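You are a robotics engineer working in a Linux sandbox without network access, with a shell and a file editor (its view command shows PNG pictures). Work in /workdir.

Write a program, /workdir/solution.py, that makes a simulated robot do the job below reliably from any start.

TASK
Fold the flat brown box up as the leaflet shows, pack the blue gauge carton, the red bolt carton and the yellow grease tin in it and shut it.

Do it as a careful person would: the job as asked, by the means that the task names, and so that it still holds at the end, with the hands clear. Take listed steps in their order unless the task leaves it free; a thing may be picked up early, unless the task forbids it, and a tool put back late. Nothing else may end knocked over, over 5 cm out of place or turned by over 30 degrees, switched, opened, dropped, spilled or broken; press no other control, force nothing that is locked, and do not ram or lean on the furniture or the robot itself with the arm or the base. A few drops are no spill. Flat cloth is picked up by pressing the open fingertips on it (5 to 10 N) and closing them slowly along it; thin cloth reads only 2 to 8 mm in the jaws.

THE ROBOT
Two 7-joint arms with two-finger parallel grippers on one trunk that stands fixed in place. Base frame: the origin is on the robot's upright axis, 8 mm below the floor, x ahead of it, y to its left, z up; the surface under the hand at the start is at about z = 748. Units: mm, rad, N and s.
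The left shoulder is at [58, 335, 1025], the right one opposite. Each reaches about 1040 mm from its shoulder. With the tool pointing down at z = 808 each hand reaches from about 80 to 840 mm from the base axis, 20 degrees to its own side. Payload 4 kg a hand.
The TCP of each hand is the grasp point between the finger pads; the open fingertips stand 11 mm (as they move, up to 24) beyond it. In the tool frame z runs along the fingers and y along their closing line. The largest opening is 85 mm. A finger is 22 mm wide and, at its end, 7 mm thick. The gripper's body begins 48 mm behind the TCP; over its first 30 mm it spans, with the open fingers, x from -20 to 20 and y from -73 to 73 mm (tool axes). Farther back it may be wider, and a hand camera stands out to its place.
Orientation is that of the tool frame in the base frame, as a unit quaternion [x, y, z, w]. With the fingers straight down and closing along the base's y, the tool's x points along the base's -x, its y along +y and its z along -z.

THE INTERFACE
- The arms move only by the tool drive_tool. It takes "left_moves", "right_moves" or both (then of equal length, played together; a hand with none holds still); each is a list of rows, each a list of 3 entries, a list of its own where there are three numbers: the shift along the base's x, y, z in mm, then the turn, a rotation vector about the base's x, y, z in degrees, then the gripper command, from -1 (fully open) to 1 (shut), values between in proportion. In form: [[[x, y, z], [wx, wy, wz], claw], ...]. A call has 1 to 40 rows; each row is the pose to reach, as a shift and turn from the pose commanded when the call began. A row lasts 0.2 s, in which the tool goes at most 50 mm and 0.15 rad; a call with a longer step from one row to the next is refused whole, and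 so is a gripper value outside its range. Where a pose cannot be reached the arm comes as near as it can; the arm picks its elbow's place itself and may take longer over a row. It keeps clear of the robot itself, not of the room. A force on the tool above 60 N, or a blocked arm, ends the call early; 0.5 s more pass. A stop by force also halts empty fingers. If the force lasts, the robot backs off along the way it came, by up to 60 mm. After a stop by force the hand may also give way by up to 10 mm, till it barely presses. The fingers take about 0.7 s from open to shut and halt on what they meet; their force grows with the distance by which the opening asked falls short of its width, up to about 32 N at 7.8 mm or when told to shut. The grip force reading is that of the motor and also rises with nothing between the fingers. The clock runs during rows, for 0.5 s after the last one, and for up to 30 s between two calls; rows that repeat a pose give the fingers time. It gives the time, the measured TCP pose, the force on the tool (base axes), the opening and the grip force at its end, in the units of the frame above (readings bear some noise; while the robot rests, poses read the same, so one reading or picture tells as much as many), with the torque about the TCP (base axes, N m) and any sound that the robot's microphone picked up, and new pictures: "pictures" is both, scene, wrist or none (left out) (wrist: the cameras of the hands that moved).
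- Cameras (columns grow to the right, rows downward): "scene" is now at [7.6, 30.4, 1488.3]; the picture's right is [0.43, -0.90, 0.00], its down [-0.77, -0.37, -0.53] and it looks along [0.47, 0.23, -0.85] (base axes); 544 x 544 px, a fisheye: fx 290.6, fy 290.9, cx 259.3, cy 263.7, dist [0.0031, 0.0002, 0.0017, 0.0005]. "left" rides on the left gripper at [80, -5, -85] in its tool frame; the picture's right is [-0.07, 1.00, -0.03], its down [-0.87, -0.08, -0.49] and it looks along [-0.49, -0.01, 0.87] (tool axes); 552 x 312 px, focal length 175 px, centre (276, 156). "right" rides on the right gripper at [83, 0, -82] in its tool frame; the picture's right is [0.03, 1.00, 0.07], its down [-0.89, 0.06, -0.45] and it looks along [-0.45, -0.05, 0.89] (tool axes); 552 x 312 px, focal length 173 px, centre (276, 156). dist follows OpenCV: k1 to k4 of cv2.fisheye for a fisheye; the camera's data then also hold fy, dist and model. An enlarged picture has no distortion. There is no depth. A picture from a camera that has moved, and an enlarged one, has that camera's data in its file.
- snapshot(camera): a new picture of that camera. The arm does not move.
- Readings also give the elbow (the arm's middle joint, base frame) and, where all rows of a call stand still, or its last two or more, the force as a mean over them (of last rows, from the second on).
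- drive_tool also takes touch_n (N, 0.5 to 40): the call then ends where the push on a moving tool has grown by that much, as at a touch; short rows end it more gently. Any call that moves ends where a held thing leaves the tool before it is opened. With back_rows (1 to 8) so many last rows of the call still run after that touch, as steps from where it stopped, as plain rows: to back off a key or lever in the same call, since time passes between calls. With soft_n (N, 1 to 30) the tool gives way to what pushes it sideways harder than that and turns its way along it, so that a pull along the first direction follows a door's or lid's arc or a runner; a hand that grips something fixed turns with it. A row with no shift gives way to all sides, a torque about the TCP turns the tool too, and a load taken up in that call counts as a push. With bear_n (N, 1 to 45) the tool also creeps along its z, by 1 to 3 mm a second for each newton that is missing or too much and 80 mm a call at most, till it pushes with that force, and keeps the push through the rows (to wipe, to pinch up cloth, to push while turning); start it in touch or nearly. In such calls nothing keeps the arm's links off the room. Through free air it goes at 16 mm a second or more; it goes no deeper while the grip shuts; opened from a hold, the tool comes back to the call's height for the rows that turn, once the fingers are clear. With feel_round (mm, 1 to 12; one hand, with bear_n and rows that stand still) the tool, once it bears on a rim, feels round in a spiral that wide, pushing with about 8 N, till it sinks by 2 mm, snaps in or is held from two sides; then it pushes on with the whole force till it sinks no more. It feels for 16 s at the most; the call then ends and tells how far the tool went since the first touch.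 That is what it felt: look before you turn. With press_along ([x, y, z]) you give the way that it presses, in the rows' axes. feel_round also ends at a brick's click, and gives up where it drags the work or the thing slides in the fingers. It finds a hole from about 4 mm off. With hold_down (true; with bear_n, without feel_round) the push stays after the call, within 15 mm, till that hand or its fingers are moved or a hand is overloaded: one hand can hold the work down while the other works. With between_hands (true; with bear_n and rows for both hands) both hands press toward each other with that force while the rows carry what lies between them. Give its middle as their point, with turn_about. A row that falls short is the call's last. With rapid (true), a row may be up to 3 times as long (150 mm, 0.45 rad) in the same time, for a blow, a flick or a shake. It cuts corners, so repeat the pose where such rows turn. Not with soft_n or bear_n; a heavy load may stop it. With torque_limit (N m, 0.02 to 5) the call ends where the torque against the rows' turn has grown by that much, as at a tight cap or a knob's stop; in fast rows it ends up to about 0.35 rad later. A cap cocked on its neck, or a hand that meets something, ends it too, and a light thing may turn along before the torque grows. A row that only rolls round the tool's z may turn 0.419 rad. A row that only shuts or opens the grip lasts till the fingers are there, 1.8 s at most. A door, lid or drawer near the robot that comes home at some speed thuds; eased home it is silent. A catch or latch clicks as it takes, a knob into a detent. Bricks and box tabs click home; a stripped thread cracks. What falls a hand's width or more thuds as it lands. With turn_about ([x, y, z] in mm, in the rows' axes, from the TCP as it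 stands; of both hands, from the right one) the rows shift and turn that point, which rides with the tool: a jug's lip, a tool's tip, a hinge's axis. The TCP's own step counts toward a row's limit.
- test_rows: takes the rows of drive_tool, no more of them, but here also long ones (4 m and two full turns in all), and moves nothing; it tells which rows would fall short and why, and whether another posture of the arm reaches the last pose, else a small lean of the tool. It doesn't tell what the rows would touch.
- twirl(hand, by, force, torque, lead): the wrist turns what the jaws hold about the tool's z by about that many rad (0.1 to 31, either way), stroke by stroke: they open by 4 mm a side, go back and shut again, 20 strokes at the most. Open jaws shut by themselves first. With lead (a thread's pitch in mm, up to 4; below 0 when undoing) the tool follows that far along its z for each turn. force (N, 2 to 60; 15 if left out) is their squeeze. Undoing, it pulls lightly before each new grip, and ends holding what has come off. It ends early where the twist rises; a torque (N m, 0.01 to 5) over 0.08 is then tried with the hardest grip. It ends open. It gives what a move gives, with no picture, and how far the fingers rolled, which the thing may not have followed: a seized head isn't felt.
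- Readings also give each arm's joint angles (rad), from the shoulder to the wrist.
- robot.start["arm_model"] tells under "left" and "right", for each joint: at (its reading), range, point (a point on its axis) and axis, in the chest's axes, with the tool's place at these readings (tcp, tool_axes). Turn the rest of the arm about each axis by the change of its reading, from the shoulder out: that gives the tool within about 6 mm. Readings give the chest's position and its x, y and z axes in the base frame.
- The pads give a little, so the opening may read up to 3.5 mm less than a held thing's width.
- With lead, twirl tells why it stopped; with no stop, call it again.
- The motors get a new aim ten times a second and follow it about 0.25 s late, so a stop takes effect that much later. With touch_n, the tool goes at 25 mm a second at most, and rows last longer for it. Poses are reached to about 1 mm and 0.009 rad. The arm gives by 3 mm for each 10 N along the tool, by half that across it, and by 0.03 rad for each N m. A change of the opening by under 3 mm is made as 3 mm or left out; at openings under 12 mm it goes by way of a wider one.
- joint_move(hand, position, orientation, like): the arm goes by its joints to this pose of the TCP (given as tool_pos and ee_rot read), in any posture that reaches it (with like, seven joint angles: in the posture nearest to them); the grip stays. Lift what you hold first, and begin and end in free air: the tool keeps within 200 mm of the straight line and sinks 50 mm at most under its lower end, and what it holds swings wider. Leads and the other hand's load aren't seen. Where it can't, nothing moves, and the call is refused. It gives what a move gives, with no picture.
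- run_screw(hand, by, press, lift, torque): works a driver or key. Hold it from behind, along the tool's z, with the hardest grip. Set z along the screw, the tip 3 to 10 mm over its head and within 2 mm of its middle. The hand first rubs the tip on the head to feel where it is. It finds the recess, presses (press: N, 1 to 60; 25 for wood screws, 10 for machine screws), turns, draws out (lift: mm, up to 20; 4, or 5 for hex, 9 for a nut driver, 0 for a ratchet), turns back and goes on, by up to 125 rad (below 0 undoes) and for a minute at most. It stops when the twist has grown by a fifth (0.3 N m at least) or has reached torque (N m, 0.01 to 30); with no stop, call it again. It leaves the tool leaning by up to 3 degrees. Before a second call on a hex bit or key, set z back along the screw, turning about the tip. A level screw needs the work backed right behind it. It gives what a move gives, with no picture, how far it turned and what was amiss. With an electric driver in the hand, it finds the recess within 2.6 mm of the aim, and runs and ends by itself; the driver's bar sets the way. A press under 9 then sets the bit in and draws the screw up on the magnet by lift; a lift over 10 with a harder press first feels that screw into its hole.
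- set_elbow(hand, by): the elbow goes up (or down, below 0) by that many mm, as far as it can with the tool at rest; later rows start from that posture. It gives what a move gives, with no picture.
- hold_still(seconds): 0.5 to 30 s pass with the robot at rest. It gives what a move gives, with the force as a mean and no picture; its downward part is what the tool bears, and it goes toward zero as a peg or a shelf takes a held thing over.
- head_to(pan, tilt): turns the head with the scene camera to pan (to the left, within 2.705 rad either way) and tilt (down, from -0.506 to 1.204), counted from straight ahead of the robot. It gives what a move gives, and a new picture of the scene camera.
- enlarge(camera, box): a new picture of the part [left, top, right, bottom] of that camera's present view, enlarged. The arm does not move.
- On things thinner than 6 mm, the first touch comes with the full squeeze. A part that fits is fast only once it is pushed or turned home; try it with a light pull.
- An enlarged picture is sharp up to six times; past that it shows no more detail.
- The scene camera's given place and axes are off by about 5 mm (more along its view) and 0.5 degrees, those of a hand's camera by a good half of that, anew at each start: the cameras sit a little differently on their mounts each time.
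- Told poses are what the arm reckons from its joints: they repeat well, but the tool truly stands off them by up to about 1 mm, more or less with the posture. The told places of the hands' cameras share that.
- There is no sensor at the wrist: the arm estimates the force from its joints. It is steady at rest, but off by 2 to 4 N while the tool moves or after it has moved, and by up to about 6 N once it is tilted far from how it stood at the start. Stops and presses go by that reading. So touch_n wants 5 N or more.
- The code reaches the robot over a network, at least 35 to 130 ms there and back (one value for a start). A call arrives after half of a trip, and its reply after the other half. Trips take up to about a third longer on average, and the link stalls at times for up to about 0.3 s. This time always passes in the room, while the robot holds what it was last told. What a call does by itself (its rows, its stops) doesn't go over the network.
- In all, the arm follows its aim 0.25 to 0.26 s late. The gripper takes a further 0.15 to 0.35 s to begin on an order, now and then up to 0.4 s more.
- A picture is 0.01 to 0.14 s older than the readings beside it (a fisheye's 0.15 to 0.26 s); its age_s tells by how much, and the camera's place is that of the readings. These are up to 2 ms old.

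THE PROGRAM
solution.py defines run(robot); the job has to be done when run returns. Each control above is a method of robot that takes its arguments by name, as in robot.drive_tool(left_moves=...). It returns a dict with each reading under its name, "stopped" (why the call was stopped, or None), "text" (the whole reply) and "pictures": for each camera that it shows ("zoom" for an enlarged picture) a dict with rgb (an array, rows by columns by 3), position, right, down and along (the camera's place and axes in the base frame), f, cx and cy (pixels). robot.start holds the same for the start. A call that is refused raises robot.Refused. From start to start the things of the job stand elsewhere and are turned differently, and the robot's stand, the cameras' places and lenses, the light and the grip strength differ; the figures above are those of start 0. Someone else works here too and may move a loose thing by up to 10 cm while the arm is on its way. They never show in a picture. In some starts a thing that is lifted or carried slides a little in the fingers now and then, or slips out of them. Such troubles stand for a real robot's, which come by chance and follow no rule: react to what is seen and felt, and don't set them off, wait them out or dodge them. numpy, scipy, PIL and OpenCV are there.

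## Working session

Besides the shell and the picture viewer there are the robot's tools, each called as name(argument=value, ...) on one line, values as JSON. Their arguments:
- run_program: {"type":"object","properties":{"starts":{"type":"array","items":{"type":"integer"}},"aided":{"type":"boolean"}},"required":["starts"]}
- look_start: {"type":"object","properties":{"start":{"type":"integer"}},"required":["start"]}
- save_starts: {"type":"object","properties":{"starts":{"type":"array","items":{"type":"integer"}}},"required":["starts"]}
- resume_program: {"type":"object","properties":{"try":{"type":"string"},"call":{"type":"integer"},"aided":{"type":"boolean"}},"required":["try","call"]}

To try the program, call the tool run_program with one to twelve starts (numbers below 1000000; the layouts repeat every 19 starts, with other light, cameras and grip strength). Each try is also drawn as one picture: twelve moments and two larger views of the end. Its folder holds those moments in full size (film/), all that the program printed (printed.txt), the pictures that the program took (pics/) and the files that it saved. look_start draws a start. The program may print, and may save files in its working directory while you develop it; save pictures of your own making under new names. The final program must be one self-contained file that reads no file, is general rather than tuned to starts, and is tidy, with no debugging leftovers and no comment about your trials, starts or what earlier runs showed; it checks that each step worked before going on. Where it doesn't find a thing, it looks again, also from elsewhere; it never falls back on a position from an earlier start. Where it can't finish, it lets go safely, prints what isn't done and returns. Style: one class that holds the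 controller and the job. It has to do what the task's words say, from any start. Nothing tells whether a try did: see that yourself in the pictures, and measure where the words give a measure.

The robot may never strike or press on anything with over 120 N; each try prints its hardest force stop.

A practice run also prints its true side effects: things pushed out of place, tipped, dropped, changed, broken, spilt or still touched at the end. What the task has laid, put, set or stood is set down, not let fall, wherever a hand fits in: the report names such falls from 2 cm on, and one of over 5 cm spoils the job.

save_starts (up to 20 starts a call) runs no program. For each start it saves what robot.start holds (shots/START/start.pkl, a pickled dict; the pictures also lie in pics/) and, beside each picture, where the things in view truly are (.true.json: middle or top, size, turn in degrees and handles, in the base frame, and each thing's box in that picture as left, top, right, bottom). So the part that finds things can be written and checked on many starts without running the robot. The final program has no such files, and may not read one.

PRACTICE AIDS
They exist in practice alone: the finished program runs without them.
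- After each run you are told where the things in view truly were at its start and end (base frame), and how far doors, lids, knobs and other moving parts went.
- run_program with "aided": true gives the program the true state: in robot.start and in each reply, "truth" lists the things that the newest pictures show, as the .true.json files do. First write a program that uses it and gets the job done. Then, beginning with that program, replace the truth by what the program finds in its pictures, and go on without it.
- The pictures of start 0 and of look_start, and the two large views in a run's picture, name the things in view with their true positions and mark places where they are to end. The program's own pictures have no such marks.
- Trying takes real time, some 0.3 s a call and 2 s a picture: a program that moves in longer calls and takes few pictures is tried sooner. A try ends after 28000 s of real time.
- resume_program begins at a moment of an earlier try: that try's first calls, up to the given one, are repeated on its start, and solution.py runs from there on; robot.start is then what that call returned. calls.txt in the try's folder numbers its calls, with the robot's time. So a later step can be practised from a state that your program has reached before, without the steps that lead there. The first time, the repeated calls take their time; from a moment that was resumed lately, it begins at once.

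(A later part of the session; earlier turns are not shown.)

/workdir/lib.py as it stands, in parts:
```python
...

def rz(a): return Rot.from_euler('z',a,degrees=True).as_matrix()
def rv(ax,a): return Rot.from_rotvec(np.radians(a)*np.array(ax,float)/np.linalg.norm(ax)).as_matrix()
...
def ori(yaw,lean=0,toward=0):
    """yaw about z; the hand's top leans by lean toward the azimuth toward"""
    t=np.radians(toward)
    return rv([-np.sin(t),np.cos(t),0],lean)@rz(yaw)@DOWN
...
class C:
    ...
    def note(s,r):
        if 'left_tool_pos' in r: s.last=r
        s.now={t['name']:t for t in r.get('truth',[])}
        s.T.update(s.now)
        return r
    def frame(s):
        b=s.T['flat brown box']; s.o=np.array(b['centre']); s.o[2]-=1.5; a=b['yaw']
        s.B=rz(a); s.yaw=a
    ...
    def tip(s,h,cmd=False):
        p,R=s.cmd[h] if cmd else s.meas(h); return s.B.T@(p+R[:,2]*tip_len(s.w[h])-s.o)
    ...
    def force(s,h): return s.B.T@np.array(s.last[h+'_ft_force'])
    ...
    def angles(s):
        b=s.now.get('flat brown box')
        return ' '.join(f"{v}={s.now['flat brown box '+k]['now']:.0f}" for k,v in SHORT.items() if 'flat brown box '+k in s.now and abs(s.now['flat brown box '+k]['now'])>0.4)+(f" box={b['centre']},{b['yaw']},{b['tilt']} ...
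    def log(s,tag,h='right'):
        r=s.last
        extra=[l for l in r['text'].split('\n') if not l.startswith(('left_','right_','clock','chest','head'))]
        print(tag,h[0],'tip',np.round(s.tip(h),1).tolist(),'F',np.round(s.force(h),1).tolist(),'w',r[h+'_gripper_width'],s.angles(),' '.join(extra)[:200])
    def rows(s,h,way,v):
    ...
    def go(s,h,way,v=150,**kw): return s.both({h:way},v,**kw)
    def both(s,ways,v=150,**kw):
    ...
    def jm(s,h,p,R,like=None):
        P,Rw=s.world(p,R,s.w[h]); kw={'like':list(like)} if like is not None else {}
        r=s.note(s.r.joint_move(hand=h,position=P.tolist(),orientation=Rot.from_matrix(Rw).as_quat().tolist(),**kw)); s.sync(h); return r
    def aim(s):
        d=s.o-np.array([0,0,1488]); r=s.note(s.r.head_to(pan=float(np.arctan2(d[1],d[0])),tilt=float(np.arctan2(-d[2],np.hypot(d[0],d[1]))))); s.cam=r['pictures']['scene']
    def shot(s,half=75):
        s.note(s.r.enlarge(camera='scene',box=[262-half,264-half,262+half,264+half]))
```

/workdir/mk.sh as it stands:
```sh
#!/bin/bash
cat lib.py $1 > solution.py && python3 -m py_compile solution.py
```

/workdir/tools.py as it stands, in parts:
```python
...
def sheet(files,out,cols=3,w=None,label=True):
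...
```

run_program(starts=[5], aided=true)

```text
start 5: the program ran to its end; ended at 57 s after 35 calls; force stops 0; side effects: none; picture: runs/005_start5/film.png
truly, at the start (base frame, mm): flat brown box middle [443.0, 21.0, 737.0], turned -5.0 degrees; blue gauge carton middle [602.0, 150.0, 745.0], turned 166.0 degrees; flat brown box inside top [443.0, 22.0, 738.0], turned -5.0 degrees; red bolt carton middle [627.0, 244.0, 746.0], turned -40.0 degrees; yellow grease tin middle [667.0, -22.0, 746.0], turned 161.0 degrees; flat brown box lid flap middle [466.0, 290.0, 737.0], turned to 0.0 degrees (shut 90.0, open 0.0); flat brown box right lid wing middle [553.0, 200.0, 737.0], turned to 0.0 degrees (shut 90.0, open 0.0); flat brown box lid middle [459.0, 205.0, 737.0], turned to -0.0 degrees (shut 90.0, open 0.0); flat brown box wall top middle [433.0, -101.0, 737.0], turned to -0.0 degrees (shut 90.0, open 0.0); flat brown box front wall middle [435.0, -74.0, 737.0], turned to -0.0 degrees (shut 90.0, open 0.0); flat brown box inner wall middle [431.0, -128.0, 737.0], turned to 0.0 degrees (shut 90.0, open 0.0); flat brown box right front ear middle [540.0, -85.0, 737.0], turned to -0.0 degrees (shut 90.0, open 0.0); flat brown box right back ear middle [556.0, 106.0, 737.0], turned to 0.0 degrees (shut 90.0, open 0.0); flat brown box left lid wing middle [364.0, 216.0, 737.0], turned to 0.0 degrees (shut 90.0, open 0.0); flat brown box back wall middle [451.0, 116.0, 737.0], turned to -0.0 degrees (shut 90.0, open 0.0); flat brown box left front ear middle [330.0, -68.0, 737.0], turned to -0.0 degrees (shut 90.0, open 0.0)
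truly, at the end (base frame, mm): flat brown box middle [443.0, 21.0, 737.0], turned -5.0 degrees; blue gauge carton middle [602.0, 150.0, 745.0], turned 166.0 degrees; flat brown box inside top [443.0, 22.0, 738.0], turned -5.0 degrees; red bolt carton middle [627.0, 244.0, 746.0], turned -40.0 degrees; yellow grease tin middle [667.0, -22.0, 746.0], turned 161.0 degrees; flat brown box inner wall middle [431.0, -128.0, 737.0], turned to 0.0 degrees (shut 90.0, open 0.0); flat brown box wall top middle [433.0, -101.0, 737.0], turned to -0.0 degrees (shut 90.0, open 0.0); flat brown box front wall middle [435.0, -74.0, 737.0], turned to -0.0 degrees (shut 90.0, open 0.0); flat brown box right front ear middle [540.0, -85.0, 737.0], turned to -0.0 degrees (shut 90.0, open 0.0); flat brown box left front ear middle [330.0, -68.0, 737.0], turned to -0.0 degrees (shut 90.0, open 0.0); red tray middle [659.0, -299.0, 750.0], turned -84.0 degrees; flat brown box right side middle [548.0, 12.0, 737.0], turned to -0.0 degrees (shut 90.0, open 0.0); flat brown box left side middle [338.0, 29.0, 737.0], turned to -0.0 degrees (shut 90.0, open 0.0); flat brown box lid flap middle [466.0, 290.0, 737.0], turned to 0.0 degrees (shut 90.0, open 0.0); yellow towel middle [347.0, 560.0, 760.0], its own corners [[368.0, 573.0, 738.0], [407.0, 633.0, 752.0], [390.0, 629.0, 794.0], [333.0, 406.0, 744.0]], 23% lying open; orange lantern middle [633.0, -473.0, 809.0], turned -68.0 degrees
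truly, parts that move: flat brown box lid flap turns from 90 (shut) to 0 (open) degrees: 0 at the start, 0 to 0 on the way, 0 at the end; flat brown box right lid wing turns from 90 (shut) to 0 (open) degrees: 0 at the start, 0 to 0 on the way, 0 at the end; flat brown box lid turns from 90 (shut) to 0 (open) degrees: -0 at the start, -0 to -0 on the way, -0 at the end; flat brown box wall top turns from 90 (shut) to 0 (open) degrees: -0 at the start, -0 to -0 on the way, -0 at the end; flat brown box front wall turns from 90 (shut) to 0 (open) degrees: -0 at the start, -0 to -0 on the way, -0 at the end; flat brown box inner wall turns from 90 (shut) to 0 (open) degrees: 0 at the start, 0 to 0 on the way, 0 at the end; flat brown box right front ear turns from 90 (shut) to 0 (open) degrees: -0 at the start, -0 to -0 on the way, -0 at the end; flat brown box right back ear turns from 90 (shut) to 0 (open) degrees: 0 at the start, 0 to 0 on the way, 0 at the end
0.0
left_joint angles: [-0.983, 0.972, -1.723, 1.6, 0.965, 1.679, 2.524]
left_elbow: [240.7, 623.1, 1266.9]
right_tool_pos: [425.9, -188.1, 759.2]
right_ee_rot: [-0.678, 0.735, -0.001, 0.001]
right_ft_force: [0.4, 0.6, 2.2]
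right_moment: [-0.03, 0.07, 0.13]
right_gripper_width: 0.0
right_gripper_force: 54.3
right_joint angles: [-2.183, -0.904, -2.157, 2.023, -1.061, 0.845, -0.99]
right_elbow: [239.8, -48.0, 1281.0]
right joints allow a turn about the tool's z of: [2.269, -4.887]
chest position: [-0.2, 0.1, 1024.7]
chest axes: [[1.0, 0.0, 0.0], [0.0, 1.0, 0.0], [0.0, 0.0, 1.0]]
head pan, tilt: [0.047, 1.037]
stopped in row 10 (right hand): the force on the tool changed by as much as was asked; the commanded pose now lies on the row's line, as far along as the tool got
up r tip [0.1, -209.8, 0.4] F [0.3, 0.3, 1.3] w 0.0  box=[443, 21, 737],-5,0 right joints allow a turn about the tool's z of: [2.269, -4.887]
up r tip [0.2, -209.8, 1.5] F [-0.0, 0.2, 0.3] w 0.0  box=[443, 21, 737],-5,0 right joints allow a turn about the tool's z of: [2.269, -4.887]
up r tip [0.2, -209.6, 2.4] F [-0.2, 0.1, 0.6] w 0.0  box=[443, 21, 737],-5,0 right joints allow a turn about the tool's z of: [2.269, -4.887]
up r tip [0.3, -209.8, 3.4] F [-0.1, 0.3, 0.6] w 0.0  box=[443, 21, 737],-5,0 right joints allow a turn about the tool's z of: [2.269, -4.887]
above r tip [0.4, -210.3, 11.7] F [0.6, 1.0, 1.9] w 85.3  box=[443, 21, 737],-5,0 right joints allow a turn about the tool's z of: [2.269, -4.887]
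above r tip [0.1, -259.9, 12.3] F [1.1, 0.9, 0.2] w 85.3  box=[443, 21, 737],-5,0 right joints allow a turn about the tool's z of: [2.443, -4.712]
touch r tip [0.2, -260.0, -0.2] F [1.6, 1.1, 2.0] w 85.3  box=[443, 21, 737],-5,0 right joints allow a turn about the tool's z of: [2.443, -4.712] stopped in row 10 (right hand): the force on the tool changed by as much as was asked; the commanded pose now lies on the row's line, a
up r tip [0.1, -260.0, 0.8] F [1.0, 1.2, 1.3] w 85.3  box=[443, 21, 737],-5,0 right joints allow a turn about the tool's z of: [2.443, -4.712]
up r tip [0.2, -259.9, 1.8] F [0.4, 1.0, 1.1] w 85.3  box=[443, 21, 737],-5,0 right joints allow a turn about the tool's z of: [2.443, -4.712]
up r tip [0.5, -260.1, 2.9] F [-0.0, 0.5, 0.9] w 85.3  box=[443, 21, 737],-5,0 right joints allow a turn about the tool's z of: [2.443, -4.712]
up r tip [0.2, -259.9, 3.7] F [-0.0, 0.2, 0.5] w 85.3  box=[443, 21, 737],-5,0 right joints allow a turn about the tool's z of: [2.443, -4.712]
```

```bash
cd /workdir && cat > last.sh <<'EOF'
#!/bin/bash
d=$(ls -d runs/* | tail -1); echo $d; cat $d/printed.txt | cut -c1-${2:-330}
python3 -c "
from tools import *
f=[x for x in sorted(glob.glob('$d/pics/*.png')) if '/000_' not in x and 'scene' not in x]
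if f: sheet(f[-12:],'pics/s.png',${1:-3} if len(f)!=4 else 2,w=(1500//${1:-3} if len(f)>4 else None))
"
EOF
chmod +x last.sh; ./last.sh
```

```text
runs/005_start5
[-0.222, 0.665, -0.607, 1.803, -1.532, 1.122, 0.248]
[495.3, 59.1, 1148.9] [-0.675, 0.208, 0.209, 0.676] 85.3
[494.9, 47.4, 1148.8] [-0.674, 0.209, 0.209, 0.677] 40.0
[494.9, 45.3, 1148.9] [-0.674, 0.209, 0.209, 0.677] 0.0
[495.4, 45.1, 1149.1] [-0.329, 0.625, 0.626, 0.331]
0 [-1.979, -0.7, -1.604, 1.831, -0.721, 1.351, -2.665] None
30 [-2.007, -0.604, -1.735, 1.829, -0.63, 1.269, -2.239] None
60 [-2.056, -0.52, -1.874, 1.826, -0.534, 1.203, -1.827] None
90 [-2.115, -0.452, -2.011, 1.831, -0.447, 1.148, -1.393] None
135 [-2.227, -0.379, -2.203, 1.833, -0.34, 1.105, -0.719] None
180 [-2.363, -0.326, -2.405, 1.84, -0.25, 1.066, -0.023] None
225 [-2.463, -0.302, -2.543, 1.843, -0.194, 1.052, 0.7] None
270 [-2.47, -0.298, -2.552, 1.845, -0.19, 1.051, 1.484] None
above r tip [-0.1, -210.5, 11.0] F [1.3, 0.3, 0.2] w 0.0  box=[443, 21, 737],-5,0 right joints allow a turn about the tool's z of: [2.269, -4.887]
touch r tip [0.2, -209.8, -0.8] F [0.3, 0.6, 2.2] w 0.0  box=[443, 21, 737],-5,0 right joints allow a turn about the tool's z of: [2.269, -4.887] stopped in row 10 (right hand): the force on the tool changed by as much as was asked; the commanded pose now lies on the row's line, a
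clock: 46.0
left_tool_pos: [476.4, 419.7, 996.7]
left_ee_rot: [0.041, 0.999, 0.0, 0.0]
left_ft_force: [-0.5, -0.2, 2.5]
left_moment: [0.06, 0.03, 0.08]
left_gripper_width: 85.3
left_gripper_force: 0.0
left_joint angles: [-0.983, 0.972, -1.723, 1.6, 0.965, 1.679, 2.524]
left_elbow: [240.7, 623.1, 1266.9]
right_tool_pos: [425.9, -188.1, 759.2]
right_ee_rot: [-0.678, 0.735, -0.001, 0.001]
right_ft_force: [0.4, 0.6, 2.2]
right_moment: [-0.03, 0.07, 0.13]
right_gripper_width: 0.0
right_gripper_force: 54.3
right_joint angles: [-2.183, -0.904, -2.157, 2.023, -1.061, 0.845, -0.99]
right_elbow: [239.8, -48.0, 1281.0]
right joints allow a turn about the tool's z of: [2.269, -4.887]
chest position: [-0.2, 0.1, 1024.7]
chest axes: [[1.0, 0.0, 0.0], [0.0, 1.0, 0.0], [0.0, 0.0, 1.0]]
head pan, tilt: [0.047, 1.037]
stopped in row 10 (right hand): the force on the tool changed by as much as was asked; the commanded pose now lies on the row's line, as far along as the tool got
up r tip [0.1, -209.8, 0.4] F [0.3, 0.3, 1.3] w 0.0  box=[443, 21, 737],-5,0 right joints allow a turn about the tool's z of: [2.269, -4.887]
up r tip [0.2, -209.8, 1.5] F [-0.0, 0.2, 0.3] w 0.0  box=[443, 21, 737],-5,0 right joints allow a turn about the tool's z of: [2.269, -4.887]
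up r tip [0.2, -209.6, 2.4] F [-0.2, 0.1, 0.6] w 0.0  box=[443, 21, 737],-5,0 right joints allow a turn about the tool's z of: [2.269, -4.887]
up r tip [0.3, -209.8, 3.4] F [-0.1, 0.3, 0.6] w 0.0  box=[443, 21, 737],-5,0 right joints allow a turn about the tool's z of: [2.269, -4.887]
above r tip [0.4, -210.3, 11.7] F [0.6, 1.0, 1.9] w 85.3  box=[443, 21, 737],-5,0 right joints allow a turn about the tool's z of: [2.269, -4.887]
above r tip [0.1, -259.9, 12.3] F [1.1, 0.9, 0.2] w 85.3  box=[443, 21, 737],-5,0 right joints allow a turn about the tool's z of: [2.443, -4.712]
touch r tip [0.2, -260.0, -0.2] F [1.6, 1.1, 2.0] w 85.3  box=[443, 21, 737],-5,0 right joints allow a turn about the tool's z of: [2.443, -4.712] stopped in row 10 (right hand): the force on the tool changed by as much as was asked; the commanded pose now lies on the row's line, a
up r tip [0.1, -260.0, 0.8] F [1.0, 1.2, 1.3] w 85.3  box=[443, 21, 737],-5,0 right joints allow a turn about the tool's z of: [2.443, -4.712]
up r tip [0.2, -259.9, 1.8] F [0.4, 1.0, 1.1] w 85.3  box=[443, 21, 737],-5,0 right joints allow a turn about the tool's z of: [2.443, -4.712]
up r tip [0.5, -260.1, 2.9] F [-0.0, 0.5, 0.9] w 85.3  box=[443, 21, 737],-5,0 right joints allow a turn about the tool's z of: [2.443, -4.712]
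up r tip [0.2, -259.9, 3.7] F [-0.0, 0.2, 0.5] w 85.3  box=[443, 21, 737],-5,0 right joints allow a turn about the tool's z of: [2.443, -4.712]
```

View /workdir/pics/s.png

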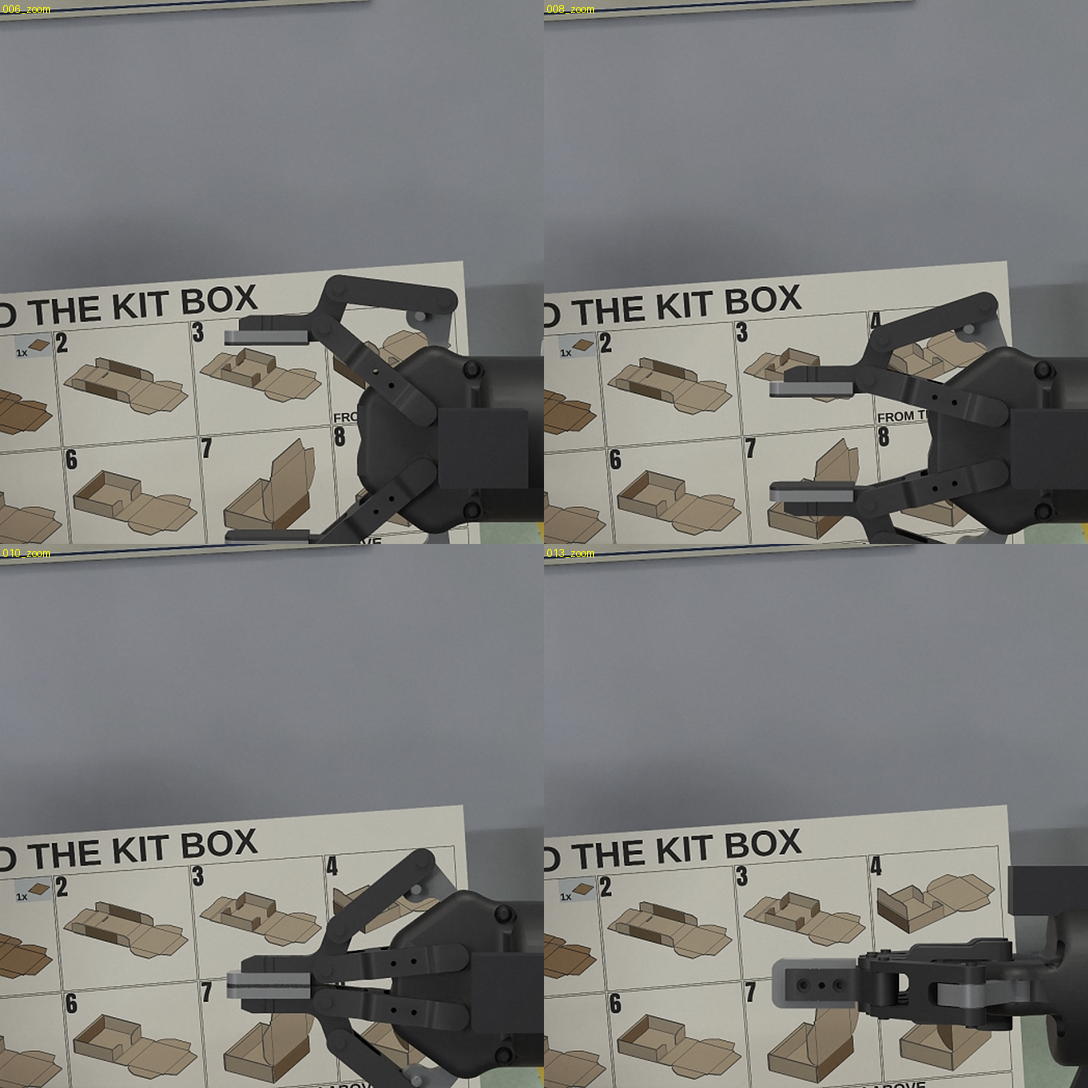

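```bash
cd /workdir
python3 - <<'EOF'
s=open('lib.py').read()
s=s.replace("def rz(a)","def print(*a):\n    with open('log.txt','a') as f: f.write(' '.join(map(str,a))+'\\n')\ndef rz(a)",1)
s=s.replace("if not l.startswith(('left_','right_','clock','chest','head'))]","if not l.startswith(('left_','right_','clock','chest','head','left joints','right joints'))]\n        extra=[l.replace('the force on the tool changed by as much as was asked','touch').split('; the commanded')[0] for l in extra]")
open('lib.py','w').write(s)
s=open('last.sh').read().replace("cat $d/printed.txt","cat $d/log.txt")
open('last.sh','w').write(s)
EOF
cat > e2.py <<'EOF'
def run(robot):
    c=C(robot); c.frame(); c.B=rz(-4.8); c.o=np.array([443.3,21,735.5])
    c.aim()
    c.both({'left':[(None,None,0)],'right':[(None,None,0)]})
    c.jm('left',[0,120,150],ori(90,40,90)); print(c.last['left_joint angles'])
    c.jm('right',[100,-60,150],ori(180)); print(c.last['right_joint angles'])
    c.go('left',[([0,50,12],)]); c.go('left',[([0,50,-3],)],v=8,touch_n=5); c.log('touch','left')
    c.go('left',[(c.tip('left',True)-[0,0,5],)]); c.log('press','left')
    c.go('right',[([146,-35,60],),([146,-35,8],)]); c.go('right',[([146,-35,-5],)],v=8,touch_n=5); c.log('touch')
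    z=c.tip('right')[2]+1.0
    c.go('right',[([146,-35,z],)]); c.log('up')
    c.go('right',[([130,-35,z],)],v=4,touch_n=5); c.log('edge'); c.shot()
    x0=c.tip('right')[0]-0.7
    c.go('right',[([x0,-35,z],)]); c.log('press')
    for a in (5,10,20,30,45):
        t=np.radians(a); c.go('right',[([x0-47+47*np.cos(t),-35,z+47*np.sin(t)],)],v=20); c.log(f'arc{a}')
    c.shot()
    for x in (115,105,92,80,70,60,50):
        c.go('right',[([x,-35,30],ori(180,max(0,(92-x)),0))],v=30); c.log(f'x{x}')
        if x in(92,70,50): c.shot()
        c.go('right',[([135,-35,30],)],v=50); c.log('back')
    c.shot()
    for i in range(3):
        c.note(robot.hold_still(seconds=10)); c.log('wait')
EOF
./mk.sh e2.py
```

```text
(no output)
```

run_program(starts=[5], aided=true)

```text
start 5: the program ran to its end; ended at 93 s after 40 calls; force stops 0; side effects: kit box is still touched; picture: runs/006_start5/film.png
truly, at the start (base frame, mm): flat brown box middle [443.0, 21.0, 737.0], turned -5.0 degrees; blue gauge carton middle [602.0, 150.0, 745.0], turned 166.0 degrees; flat brown box inside top [443.0, 22.0, 738.0], turned -5.0 degrees; red bolt carton middle [627.0, 244.0, 746.0], turned -40.0 degrees; yellow grease tin middle [667.0, -22.0, 746.0], turned 161.0 degrees; flat brown box lid flap middle [466.0, 290.0, 737.0], turned to 0.0 degrees (shut 90.0, open 0.0); flat brown box right lid wing middle [553.0, 200.0, 737.0], turned to 0.0 degrees (shut 90.0, open 0.0); flat brown box lid middle [459.0, 205.0, 737.0], turned to -0.0 degrees (shut 90.0, open 0.0); flat brown box wall top middle [433.0, -101.0, 737.0], turned to -0.0 degrees (shut 90.0, open 0.0); flat brown box front wall middle [435.0, -74.0, 737.0], turned to -0.0 degrees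 (shut 90.0, open 0.0); flat brown box inner wall middle [431.0, -128.0, 737.0], turned to 0.0 degrees (shut 90.0, open 0.0); flat brown box right front ear middle [540.0, -85.0, 737.0], turned to -0.0 degrees (shut 90.0, open 0.0); flat brown box right back ear middle [556.0, 106.0, 737.0], turned to 0.0 degrees (shut 90.0, open 0.0); flat brown box left lid wing middle [364.0, 216.0, 737.0], turned to 0.0 degrees (shut 90.0, open 0.0); flat brown box back wall middle [451.0, 116.0, 737.0], turned to -0.0 degrees (shut 90.0, open 0.0); flat brown box left front ear middle [330.0, -68.0, 737.0], turned to -0.0 degrees (shut 90.0, open 0.0)
truly, at the end (base frame, mm): flat brown box middle [435.0, 23.0, 737.0], turned -7.0 degrees; blue gauge carton middle [602.0, 150.0, 745.0], turned 166.0 degrees; flat brown box inside top [435.0, 24.0, 738.0], turned -7.0 degrees; red bolt carton middle [627.0, 244.0, 746.0], turned -40.0 degrees; yellow grease tin middle [667.0, -22.0, 746.0], turned 161.0 degrees; flat brown box back wall middle [447.0, 117.0, 737.0], turned to 0.0 degrees (shut 90.0, open 0.0); flat brown box right side middle [540.0, 10.0, 737.0], turned to 0.1 degrees (shut 90.0, open 0.0); flat brown box right front ear middle [527.0, -87.0, 737.0], turned to 0.0 degrees (shut 90.0, open 0.0); flat brown box right back ear middle [551.0, 104.0, 737.0], turned to 0.0 degrees (shut 90.0, open 0.0); flat brown box left back ear middle [343.0, 130.0, 737.0], turned to 0.0 degrees (shut 90.0, open 0.0); flat brown box front wall middle [424.0, -72.0, 737.0], turned to -0.0 degrees (shut 90.0, open 0.0); flat brown box lid middle [458.0, 207.0, 737.0], turned to -0.0 degrees (shut 90.0, open 0.0); flat brown box left side middle [331.0, 36.0, 737.0], turned to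 0.0 degrees (shut 90.0, open 0.0); flat brown box wall top middle [420.0, -99.0, 737.0], turned to 0.0 degrees (shut 90.0, open 0.0); flat brown box right lid wing middle [552.0, 198.0, 737.0], turned to 0.0 degrees (shut 90.0, open 0.0); flat brown box inner wall middle [417.0, -125.0, 737.0], turned to 0.0 degrees (shut 90.0, open 0.0)
truly, parts that move: flat brown box lid flap turns from 90 (shut) to 0 (open) degrees: 0 at the start, 0 to 0 on the way, 0 at the end; flat brown box right lid wing turns from 90 (shut) to 0 (open) degrees: 0 at the start, 0 to 0 on the way, 0 at the end; flat brown box lid turns from 90 (shut) to 0 (open) degrees: -0 at the start, -0 to -0 on the way, -0 at the end; flat brown box wall top turns from 90 (shut) to 0 (open) degrees: -0 at the start, -0 to -0 on the way, 0 at the end; flat brown box front wall turns from 90 (shut) to 0 (open) degrees: -0 at the start, -0 to -0 on the way, -0 at the end; flat brown box inner wall turns from 90 (shut) to 0 (open) degrees: 0 at the start, 0 to 0 on the way, 0 at the end; flat brown box right front ear turns from 90 (shut) to 0 (open) degrees: -0 at the start, -0 to -0 on the way, 0 at the end; flat brown box right back ear turns from 90 (shut) to 0 (open) degrees: 0 at the start, 0 to 0 on the way, 0 at the end
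```

```bash
cd /workdir && ./last.sh
```

```text
runs/006_start5
[-0.489, 0.63, -0.62, 1.916, -0.503, 0.785, 1.988]
[0.948, 0.792, 0.815, 1.319, -0.576, 1.271, -0.202]
touch l tip [0.1, 50.4, 9.1] F [1.3, 0.9, 1.5] w 0.0  box=[443, 21, 737],-5,0 stopped in row 5 (left hand): touch
press l tip [0.0, 50.5, 8.7] F [0.4, 2.2, 11.9] w 0.0  box=[443, 21, 737],-5,0 
touch r tip [145.7, -35.0, -0.7] F [-0.5, -0.1, 0.7] w 0.0  box=[443, 21, 737],-5,0 stopped in row 9 (right hand): touch
up r tip [146.0, -34.9, 0.3] F [-0.7, -0.6, -0.6] w 0.0  box=[443, 21, 737],-5,0 
edge r tip [130.3, -35.4, 0.5] F [0.9, -0.2, -0.3] w 0.0  box=[435, 23, 737],-7,0 
press r tip [130.2, -35.3, 0.5] F [0.5, -0.1, 0.1] w 0.0  box=[435, 23, 737],-7,0 
arc5 r tip [129.8, -35.0, 4.2] F [-0.3, 0.5, -0.3] w 0.0  box=[435, 23, 737],-7,0 
arc10 r tip [129.5, -34.8, 7.9] F [-0.6, 0.1, 0.5] w 0.0  box=[435, 23, 737],-7,0 
arc20 r tip [127.3, -34.6, 16.5] F [-0.4, -0.0, 0.3] w 0.0  box=[435, 23, 737],-7,0 
arc30 r tip [123.4, -34.7, 23.1] F [0.3, -0.9, 0.4] w 0.0  box=[435, 23, 737],-7,0 
arc45 r tip [116.0, -35.0, 33.5] F [-0.1, 0.2, 0.0] w 0.0  box=[435, 23, 737],-7,0 
x115 r tip [115.1, -34.7, 29.7] F [-0.6, 0.0, -0.1] w 0.0  box=[435, 23, 737],-7,0 
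back r tip [135.3, -35.5, 29.1] F [-0.1, 0.2, -0.1] w 0.0  box=[435, 23, 737],-7,0 
x105 r tip [105.5, -35.4, 30.1] F [1.5, 0.8, 1.0] w 0.0  box=[435, 23, 737],-7,0 
back r tip [135.5, -35.9, 29.4] F [-0.3, -0.5, 0.1] w 0.0  box=[435, 23, 737],-7,0 
x92 r tip [92.5, -35.0, 29.8] F [-0.5, -0.0, 1.0] w 0.0  box=[435, 23, 737],-7,0 
back r tip [135.0, -35.4, 29.4] F [-0.6, 1.2, -0.1] w 0.0  box=[435, 23, 737],-7,0 
x80 r tip [81.0, -35.6, 30.0] F [-0.6, 0.3, 2.0] w 0.0  box=[435, 23, 737],-7,0 
back r tip [135.4, -35.8, 29.4] F [-0.0, -0.6, 0.1] w 0.0  box=[435, 23, 737],-7,0 
x70 r tip [70.1, -35.1, 30.0] F [-0.1, 0.8, 0.8] w 0.0  box=[435, 23, 737],-7,0 
back r tip [135.4, -34.5, 29.7] F [0.6, 0.1, 0.2] w 0.0  box=[435, 23, 737],-7,0 
x60 r tip [60.4, -35.0, 30.0] F [0.2, 0.1, -0.5] w 0.0  box=[435, 23, 737],-7,0 
back r tip [118.3, -34.8, 30.4] F [-1.0, 0.2, 1.2] w 0.0  box=[435, 23, 737],-7,0 right hand out of reach, approached as far as the arm can: row 7 (row 7: joint 6 at its end (1 is at the shoulder); short by 8.0 mm and 0.0 rad)
x50 r tip [32.8, -35.2, 29.6] F [0.5, 0.0, 0.9] w 0.0  box=[435, 23, 737],-7,0 
back r tip [65.2, -35.3, 30.5] F [-1.1, -0.1, -0.1] w 0.0  box=[435, 23, 737],-7,0 right hand out of reach, approached as far as the arm can: row 4 (row 4: joint 6 at its end (1 is at the shoulder); short by 6.0 mm and 0.0 rad)
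wait r tip [64.9, -35.2, 30.3] F [-1.2, -0.2, 0.1] w 0.0  box=[435, 23, 737],-7,0 
wait r tip [64.9, -35.2, 30.3] F [-1.2, -0.2, 0.1] w 0.0  box=[435, 23, 737],-7,0 
wait r tip [64.9, -35.2, 30.3] F [-1.2, -0.2, 0.2] w 0.0  box=[435, 23, 737],-7,0 
```

View /workdir/pics/s.png

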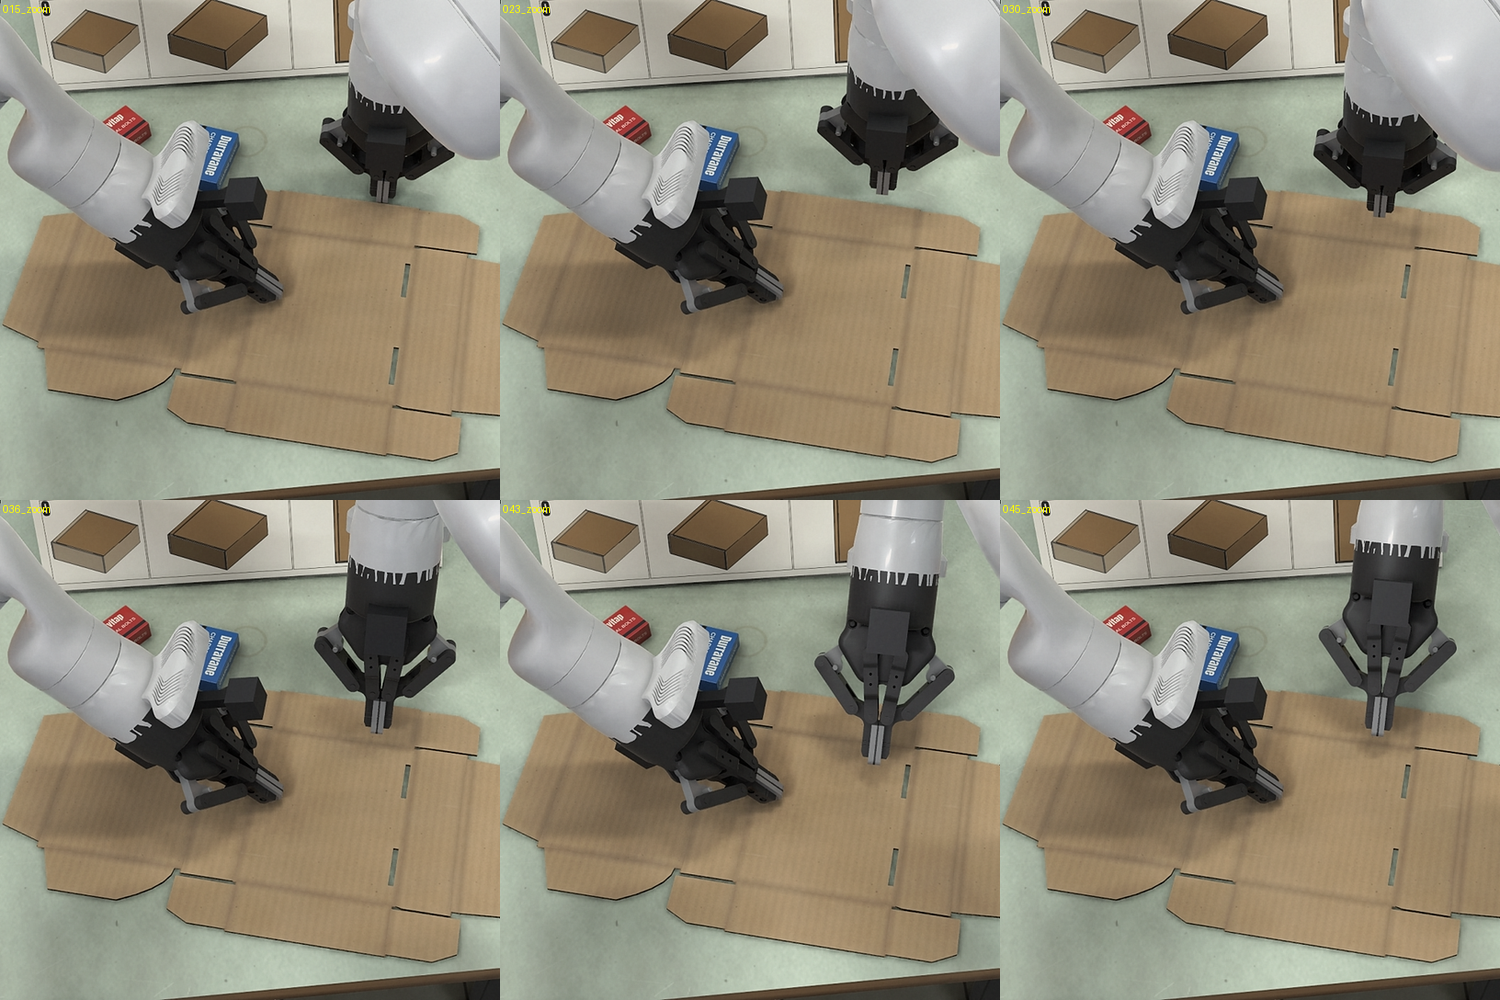

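```bash
cd /workdir && python3 - <<'EOF'
s=open('lib.py').read()
s=s.replace("'w',r[h+'_gripper_width'],s.angles()","'oth',np.round(s.force('left' if h=='right' else 'right')).astype(int).tolist(),*(['w',r[h+'_gripper_width']] if r[h+'_gripper_width']>0.3 else []),s.angles()")
s=s.replace("f.write(' '.join(map(str,a))+'\\n')","f.write(' '.join(map(str,a)).replace(', ',',')+'\\n')")
open('lib.py','w').write(s)
EOF
cat > e2.py <<'EOF'
def run(robot):
    c=C(robot); c.frame(); c.B=rz(-4.8); c.o=np.array([443.3,21,735.5])
    c.aim()
    c.both({'left':[(None,None,0)],'right':[(None,None,0)]})
    c.jm('left',[0,120,150],ori(90,30,90)); print(c.last['left_joint angles'])
    c.jm('right',[100,-60,150],ori(180)); print(c.last['right_joint angles'])
    c.go('left',[([0,30,11],)]); c.go('left',[(None,)]*10,bear_n=25,hold_down=True); c.log('press','left')
    c.go('right',[([146,-20,60],),([146,-20,8],)]); c.go('right',[([146,-20,-5],)],v=8,touch_n=5); c.log('touch')
    z=c.tip('right')[2]+1.0
    c.go('right',[([142,-20,z],)]); c.log('up')
    for x in(140,139,138,137,136):
        c.go('right',[([x,-20,z],)]); c.log('edge')
        if c.force('right')[0]>5: break
    c.note(robot.hold_still(seconds=2)); c.log('wait')
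    x0=x-0.5
    for a in (5,10,20,30,45):
        t=np.radians(a); c.go('right',[([x0-47+47*np.cos(t),-20,z+47*np.sin(t)],)],v=20); c.log(f'arc{a}')
    c.shot()
    for x in (115,105,92,80,70,60):
        c.go('right',[([x,-20,30],ori(180,max(0,(92-x)/2),0))],v=30); c.log(f'x{x}')
        if x in(92,60): c.shot()
        c.go('right',[([135,-20,30],)],v=50); c.log('back')
    c.shot()
    for i in range(2):
        c.note(robot.hold_still(seconds=10)); c.log('wait')
EOF
./mk.sh e2.py
```

```text
(no output)
```

run_program(starts=[5], aided=true)

```text
start 5: the program ran to its end; ended at 81 s after 37 calls; force stops 0; side effects: kit box is still touched; picture: runs/007_start5/film.png
truly, at the start (base frame, mm): flat brown box middle [443.0, 21.0, 737.0], turned -5.0 degrees; blue gauge carton middle [602.0, 150.0, 745.0], turned 166.0 degrees; flat brown box inside top [443.0, 22.0, 738.0], turned -5.0 degrees; red bolt carton middle [627.0, 244.0, 746.0], turned -40.0 degrees; yellow grease tin middle [667.0, -22.0, 746.0], turned 161.0 degrees; flat brown box lid flap middle [466.0, 290.0, 737.0], turned to 0.0 degrees (shut 90.0, open 0.0); flat brown box right lid wing middle [553.0, 200.0, 737.0], turned to 0.0 degrees (shut 90.0, open 0.0); flat brown box lid middle [459.0, 205.0, 737.0], turned to -0.0 degrees (shut 90.0, open 0.0); flat brown box wall top middle [433.0, -101.0, 737.0], turned to -0.0 degrees (shut 90.0, open 0.0); flat brown box front wall middle [435.0, -74.0, 737.0], turned to -0.0 degrees (shut 90.0, open 0.0); flat brown box inner wall middle [431.0, -128.0, 737.0], turned to 0.0 degrees (shut 90.0, open 0.0); flat brown box right front ear middle [540.0, -85.0, 737.0], turned to -0.0 degrees (shut 90.0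, open 0.0); flat brown box right back ear middle [556.0, 106.0, 737.0], turned to 0.0 degrees (shut 90.0, open 0.0); flat brown box left lid wing middle [364.0, 216.0, 737.0], turned to 0.0 degrees (shut 90.0, open 0.0); flat brown box back wall middle [451.0, 116.0, 737.0], turned to -0.0 degrees (shut 90.0, open 0.0); flat brown box left front ear middle [330.0, -68.0, 737.0], turned to -0.0 degrees (shut 90.0, open 0.0)
truly, at the end (base frame, mm): flat brown box middle [445.0, 13.0, 737.0], turned -5.0 degrees; blue gauge carton middle [604.0, 148.0, 745.0], turned 165.0 degrees; flat brown box inside top [445.0, 15.0, 738.0], turned -5.0 degrees; red bolt carton middle [627.0, 244.0, 746.0], turned -40.0 degrees; yellow grease tin middle [667.0, -22.0, 746.0], turned 161.0 degrees; flat brown box back wall middle [454.0, 108.0, 737.0], turned to 0.0 degrees (shut 90.0, open 0.0); flat brown box right side middle [550.0, 4.0, 737.0], turned to 0.1 degrees (shut 90.0, open 0.0); flat brown box right front ear middle [541.0, -93.0, 737.0], turned to 0.0 degrees (shut 90.0, open 0.0); flat brown box left side middle [341.0, 22.0, 737.0], turned to 0.0 degrees (shut 90.0, open 0.0); flat brown box right back ear middle [558.0, 98.0, 737.0], turned to 0.0 degrees (shut 90.0, open 0.0); flat brown box left back ear middle [349.0, 117.0, 737.0], turned to 0.0 degrees (shut 90.0, open 0.0); flat brown box front wall middle [437.0, -82.0, 737.0], turned to -0.0 degrees (shut 90.0, open 0.0); flat brown box lid middle [462.0, 198.0, 737.0], turned to -0.0 degrees (shut 90.0, open 0.0); flat brown box wall top middle [435.0, -109.0, 737.0], turned to -0.0 degrees (shut 90.0, open 0.0); flat brown box left front ear middle [332.0, -75.0, 737.0], turned to 0.0 degrees (shut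 90.0, open 0.0); flat brown box right lid wing middle [556.0, 192.0, 737.0], turned to 0.0 degrees (shut 90.0, open 0.0)
truly, parts that move: flat brown box lid flap turns from 90 (shut) to 0 (open) degrees: 0 at the start, 0 to 0 on the way, 0 at the end; flat brown box right lid wing turns from 90 (shut) to 0 (open) degrees: 0 at the start, 0 to 0 on the way, 0 at the end; flat brown box lid turns from 90 (shut) to 0 (open) degrees: -0 at the start, -0 to -0 on the way, -0 at the end; flat brown box wall top turns from 90 (shut) to 0 (open) degrees: -0 at the start, -0 to -0 on the way, -0 at the end; flat brown box front wall turns from 90 (shut) to 0 (open) degrees: -0 at the start, -0 to -0 on the way, -0 at the end; flat brown box inner wall turns from 90 (shut) to 0 (open) degrees: 0 at the start, 0 to 0 on the way, -0 at the end; flat brown box right front ear turns from 90 (shut) to 0 (open) degrees: -0 at the start, -0 to -0 on the way, 0 at the end; flat brown box right back ear turns from 90 (shut) to 0 (open) degrees: 0 at the start, 0 to 0 on the way, 0 at the end
```

```bash
cd /workdir && ./last.sh
```

```text
runs/007_start5
[-0.152,0.485,-0.288,1.901,-0.536,0.834,1.927]
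[0.946,0.791,0.812,1.325,-0.576,1.265,-0.195]
press l tip [2.2,25.4,6.9] F [-2.9,8.6,24.7] oth [0,2,1]  box=[445,17,737],-5,0 
touch r tip [145.0,-19.5,-0.6] F [0.7,-0.4,0.5] oth [-3,8,24]  box=[445,16,737],-5,0 stopped in row 9 (right hand): touch
up r tip [143.1,-19.9,0.9] F [0.6,-0.0,0.4] oth [-3,8,25]  box=[445,16,737],-5,0 
edge r tip [141.8,-20.6,0.8] F [2.3,-0.9,-0.6] oth [-2,7,24] Rs=1 box=[445,16,737],-5,0 
edge r tip [141.8,-20.7,0.6] F [2.7,-1.7,-0.4] oth [-2,7,24] Rs=1 box=[445,16,737],-5,0 
edge r tip [141.7,-20.7,0.4] F [4.4,-0.8,-0.5] oth [-2,7,24] Rs=1 box=[445,16,737],-5,0 
edge r tip [141.6,-21.0,1.3] F [6.1,-0.2,-0.1] oth [-2,7,24] Rs=2 box=[445,16,737],-5,0 
wait r tip [141.4,-21.3,1.4] F [6.0,-1.1,-0.1] oth [-2,7,24] Rs=2 box=[445,15,737],-5,0 
arc5 r tip [141.1,-21.5,4.4] F [6.5,-1.1,-1.3] oth [-2,7,24] Rs=6 box=[445,15,737],-5,0 
arc10 r tip [140.3,-22.1,8.1] F [7.1,-1.4,-1.9] oth [-2,6,24] Rs=10 box=[445,15,737],-5,0 
arc20 r tip [135.2,-20.1,15.2] F [-0.4,-0.0,0.8] oth [-2,7,24]  box=[445,15,737],-5,0 
arc30 r tip [132.3,-20.3,23.3] F [0.2,0.2,-0.2] oth [-2,7,24]  box=[445,15,737],-5,0 
arc45 r tip [124.3,-20.7,33.1] F [0.1,0.7,-0.5] oth [-2,7,24]  box=[445,15,737],-5,0 
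x115 r tip [116.5,-20.5,29.0] F [1.2,0.6,0.7] oth [-2,6,24]  box=[445,15,737],-5,0 
back r tip [135.6,-19.5,30.5] F [-0.1,0.2,1.0] oth [-2,6,24]  box=[445,14,737],-5,0 
x105 r tip [105.8,-18.9,29.5] F [0.1,0.3,-0.4] oth [-2,6,24]  box=[445,14,737],-5,0 
back r tip [136.1,-20.0,29.8] F [-0.5,-0.2,0.8] oth [-2,6,26]  box=[445,14,737],-5,0 
x92 r tip [92.8,-19.9,29.6] F [-0.2,1.2,0.7] oth [-2,5,26]  box=[445,14,737],-5,0 
back r tip [136.2,-19.9,29.8] F [-0.2,1.0,1.3] oth [-2,5,26]  box=[445,14,737],-5,0 
x80 r tip [80.8,-20.5,29.1] F [-0.0,0.1,0.9] oth [-2,5,26]  box=[445,14,737],-5,0 
back r tip [136.4,-20.4,29.5] F [-0.8,0.9,0.6] oth [-2,5,26]  box=[445,14,737],-5,0 
x70 r tip [70.9,-19.9,30.0] F [0.6,0.8,1.1] oth [-1,5,26]  box=[445,14,737],-5,0 
back r tip [136.1,-19.9,29.0] F [-0.3,0.8,-0.6] oth [-1,5,26]  box=[445,14,737],-5,0 
x60 r tip [60.7,-20.4,29.3] F [0.3,0.2,-0.3] oth [-2,4,25]  box=[445,13,737],-5,0 
back r tip [135.8,-20.5,29.3] F [-1.0,0.0,-0.2] oth [-1,4,26]  box=[445,13,737],-5,0 
wait r tip [135.7,-20.5,29.4] F [-1.0,0.0,-0.1] oth [-1,4,26]  box=[445,13,737],-5,0 
wait r tip [135.7,-20.5,29.4] F [-1.0,-0.1,-0.2] oth [-1,4,26]  box=[445,13,737],-5,0 
```

```bash
cd /workdir && head -9 runs/007_start5/calls.txt | tr '\n' ';'; cat > e3.py <<'EOF'
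def ang(c,n): return c.now['flat brown box '+n]['now']
def trial(c,name,R,w,off,push,dz):
    y=-25
    c.go('right',[([140+off,y,60],)]); c.go('right',[([140+off,y,60],R,w),([135+off,y,8],)])
    c.go('right',[([135+off,y,-5],)],v=8,touch_n=5); c.shot(); c.frame()
    z=c.tip('right')[2]+dz
    x0=128.3+off-push
    c.go('right',[([133+off,y,z],),([x0,y,z],)],v=10); c.log(name)
    out=[]
    for a in (4,8,12,16,20,25,30,35,40,50,60):
        t=np.radians(a); c.go('right',[([x0-47+47*np.cos(t),y,z+47*np.sin(t)],)],v=20)
        A=ang(c,'right side'); F=c.force('right'); p=c.tip('right')
        out.append(f"{a}:{A:.0f} slip{p[2]-z-47*np.sin(np.radians(A)):.1f} F{F[0]:.0f},{F[2]:.1f}")
        if A<a-10: break
    print(' | '.join(out))
    c.go('right',[([140+off,y,60],)],v=50); c.log('rel')
    return ang(c,'right side')>3
def run(robot):
    c=C(robot); c.frame()
    if trial(c,'side',ori(180),0,11,8,0): return
    if trial(c,'back',ori(90),0,7,6,0): return
    if trial(c,'inner',ori(90,3,0),85,-42.5,6,0): return
EOF
./mk.sh e3.py
```

```text
1 1.4 s head_to;2 2.6 s drive_tool;3 5.9 s joint_move;4 14.2 s joint_move;5 16.1 s drive_tool;6 18.6 s drive_tool;7 20.4 s drive_tool;8 22.9 s drive_tool;9 23.6 s drive_tool;
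```

resume_program(try="007_start5", call=6, aided=true)

```text
start 5: the program ran to its end; ended at 64 s after 39 calls; force stops 0; side effects: kit box is still touched; picture: runs/008_start5/film.png
truly, at the start (base frame, mm): flat brown box middle [443.0, 21.0, 737.0], turned -5.0 degrees; blue gauge carton middle [602.0, 150.0, 745.0], turned 166.0 degrees; flat brown box inside top [443.0, 22.0, 738.0], turned -5.0 degrees; red bolt carton middle [627.0, 244.0, 746.0], turned -40.0 degrees; yellow grease tin middle [667.0, -22.0, 746.0], turned 161.0 degrees; flat brown box lid flap middle [466.0, 290.0, 737.0], turned to 0.0 degrees (shut 90.0, open 0.0); flat brown box right lid wing middle [553.0, 200.0, 737.0], turned to 0.0 degrees (shut 90.0, open 0.0); flat brown box lid middle [459.0, 205.0, 737.0], turned to -0.0 degrees (shut 90.0, open 0.0); flat brown box wall top middle [433.0, -101.0, 737.0], turned to -0.0 degrees (shut 90.0, open 0.0); flat brown box front wall middle [435.0, -74.0, 737.0], turned to -0.0 degrees (shut 90.0, open 0.0); flat brown box inner wall middle [431.0, -128.0, 737.0], turned to 0.0 degrees (shut 90.0, open 0.0); flat brown box right front ear middle [540.0, -85.0, 737.0], turned to -0.0 degrees (shut 90.0, open 0.0); flat brown box right back ear middle [556.0, 106.0, 737.0], turned to 0.0 degrees (shut 90.0, open 0.0); flat brown box left lid wing middle [364.0, 216.0, 737.0], turned to 0.0 degrees (shut 90.0, open 0.0); flat brown box back wall middle [451.0, 116.0, 737.0], turned to -0.0 degrees (shut 90.0, open 0.0); flat brown box left front ear middle [330.0, -68.0, 737.0], turned to -0.0 degrees (shut 90.0, open 0.0)
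truly, at the end (base frame, mm): flat brown box middle [441.0, 13.0, 737.0], turned -7.0 degrees; blue gauge carton middle [606.0, 148.0, 745.0], turned 165.0 degrees; flat brown box inside top [442.0, 14.0, 738.0], turned -7.0 degrees; red bolt carton middle [627.0, 244.0, 746.0], turned -40.0 degrees; yellow grease tin middle [667.0, -22.0, 746.0], turned 161.0 degrees; flat brown box back wall middle [453.0, 107.0, 737.0], turned to 0.0 degrees (shut 90.0, open 0.0); flat brown box right side middle [543.0, 0.0, 748.0], turned to 27.8 degrees (shut 90.0, open 0.0); flat brown box right front ear middle [531.0, -96.0, 748.0], turned to 0.0 degrees (shut 90.0, open 0.0); flat brown box right back ear middle [554.0, 94.0, 748.0], turned to 0.1 degrees (shut 90.0, open 0.0); flat brown box left side middle [337.0, 25.0, 737.0], turned to 0.0 degrees (shut 90.0, open 0.0); flat brown box left back ear middle [349.0, 119.0, 737.0], turned to 0.0 degrees (shut 90.0, open 0.0); flat brown box front wall middle [430.0, -82.0, 737.0], turned to 0.0 degrees (shut 90.0, open 0.0); flat brown box lid middle [464.0, 197.0, 737.0], turned to -0.0 degrees (shut 90.0, open 0.0); flat brown box wall top middle [427.0, -109.0, 737.0], turned to -0.0 degrees (shut 90.0, open 0.0); flat brown box inner wall middle [424.0, -135.0, 737.0], turned to -0.0 degrees (shut 90.0, open 0.0); flat brown box left front ear middle [326.0, -72.0, 737.0], turned to 0.0 degrees (shut 90.0, open 0.0)
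truly, parts that move: flat brown box lid flap turns from 90 (shut) to 0 (open) degrees: 0 at the start, 0 to 0 on the way, 0 at the end; flat brown box right lid wing turns from 90 (shut) to 0 (open) degrees: 0 at the start, 0 to 0 on the way, 0 at the end; flat brown box lid turns from 90 (shut) to 0 (open) degrees: -0 at the start, -0 to -0 on the way, -0 at the end; flat brown box wall top turns from 90 (shut) to 0 (open) degrees: -0 at the start, -0 to -0 on the way, -0 at the end; flat brown box front wall turns from 90 (shut) to 0 (open) degrees: -0 at the start, -0 to -0 on the way, 0 at the end; flat brown box inner wall turns from 90 (shut) to 0 (open) degrees: 0 at the start, 0 to 0 on the way, -0 at the end; flat brown box right front ear turns from 90 (shut) to 0 (open) degrees: -0 at the start, -0 to -0 on the way, 0 at the end; flat brown box right back ear turns from 90 (shut) to 0 (open) degrees: 0 at the start, 0 to 0.1 on the way, 0.1 at the end
```

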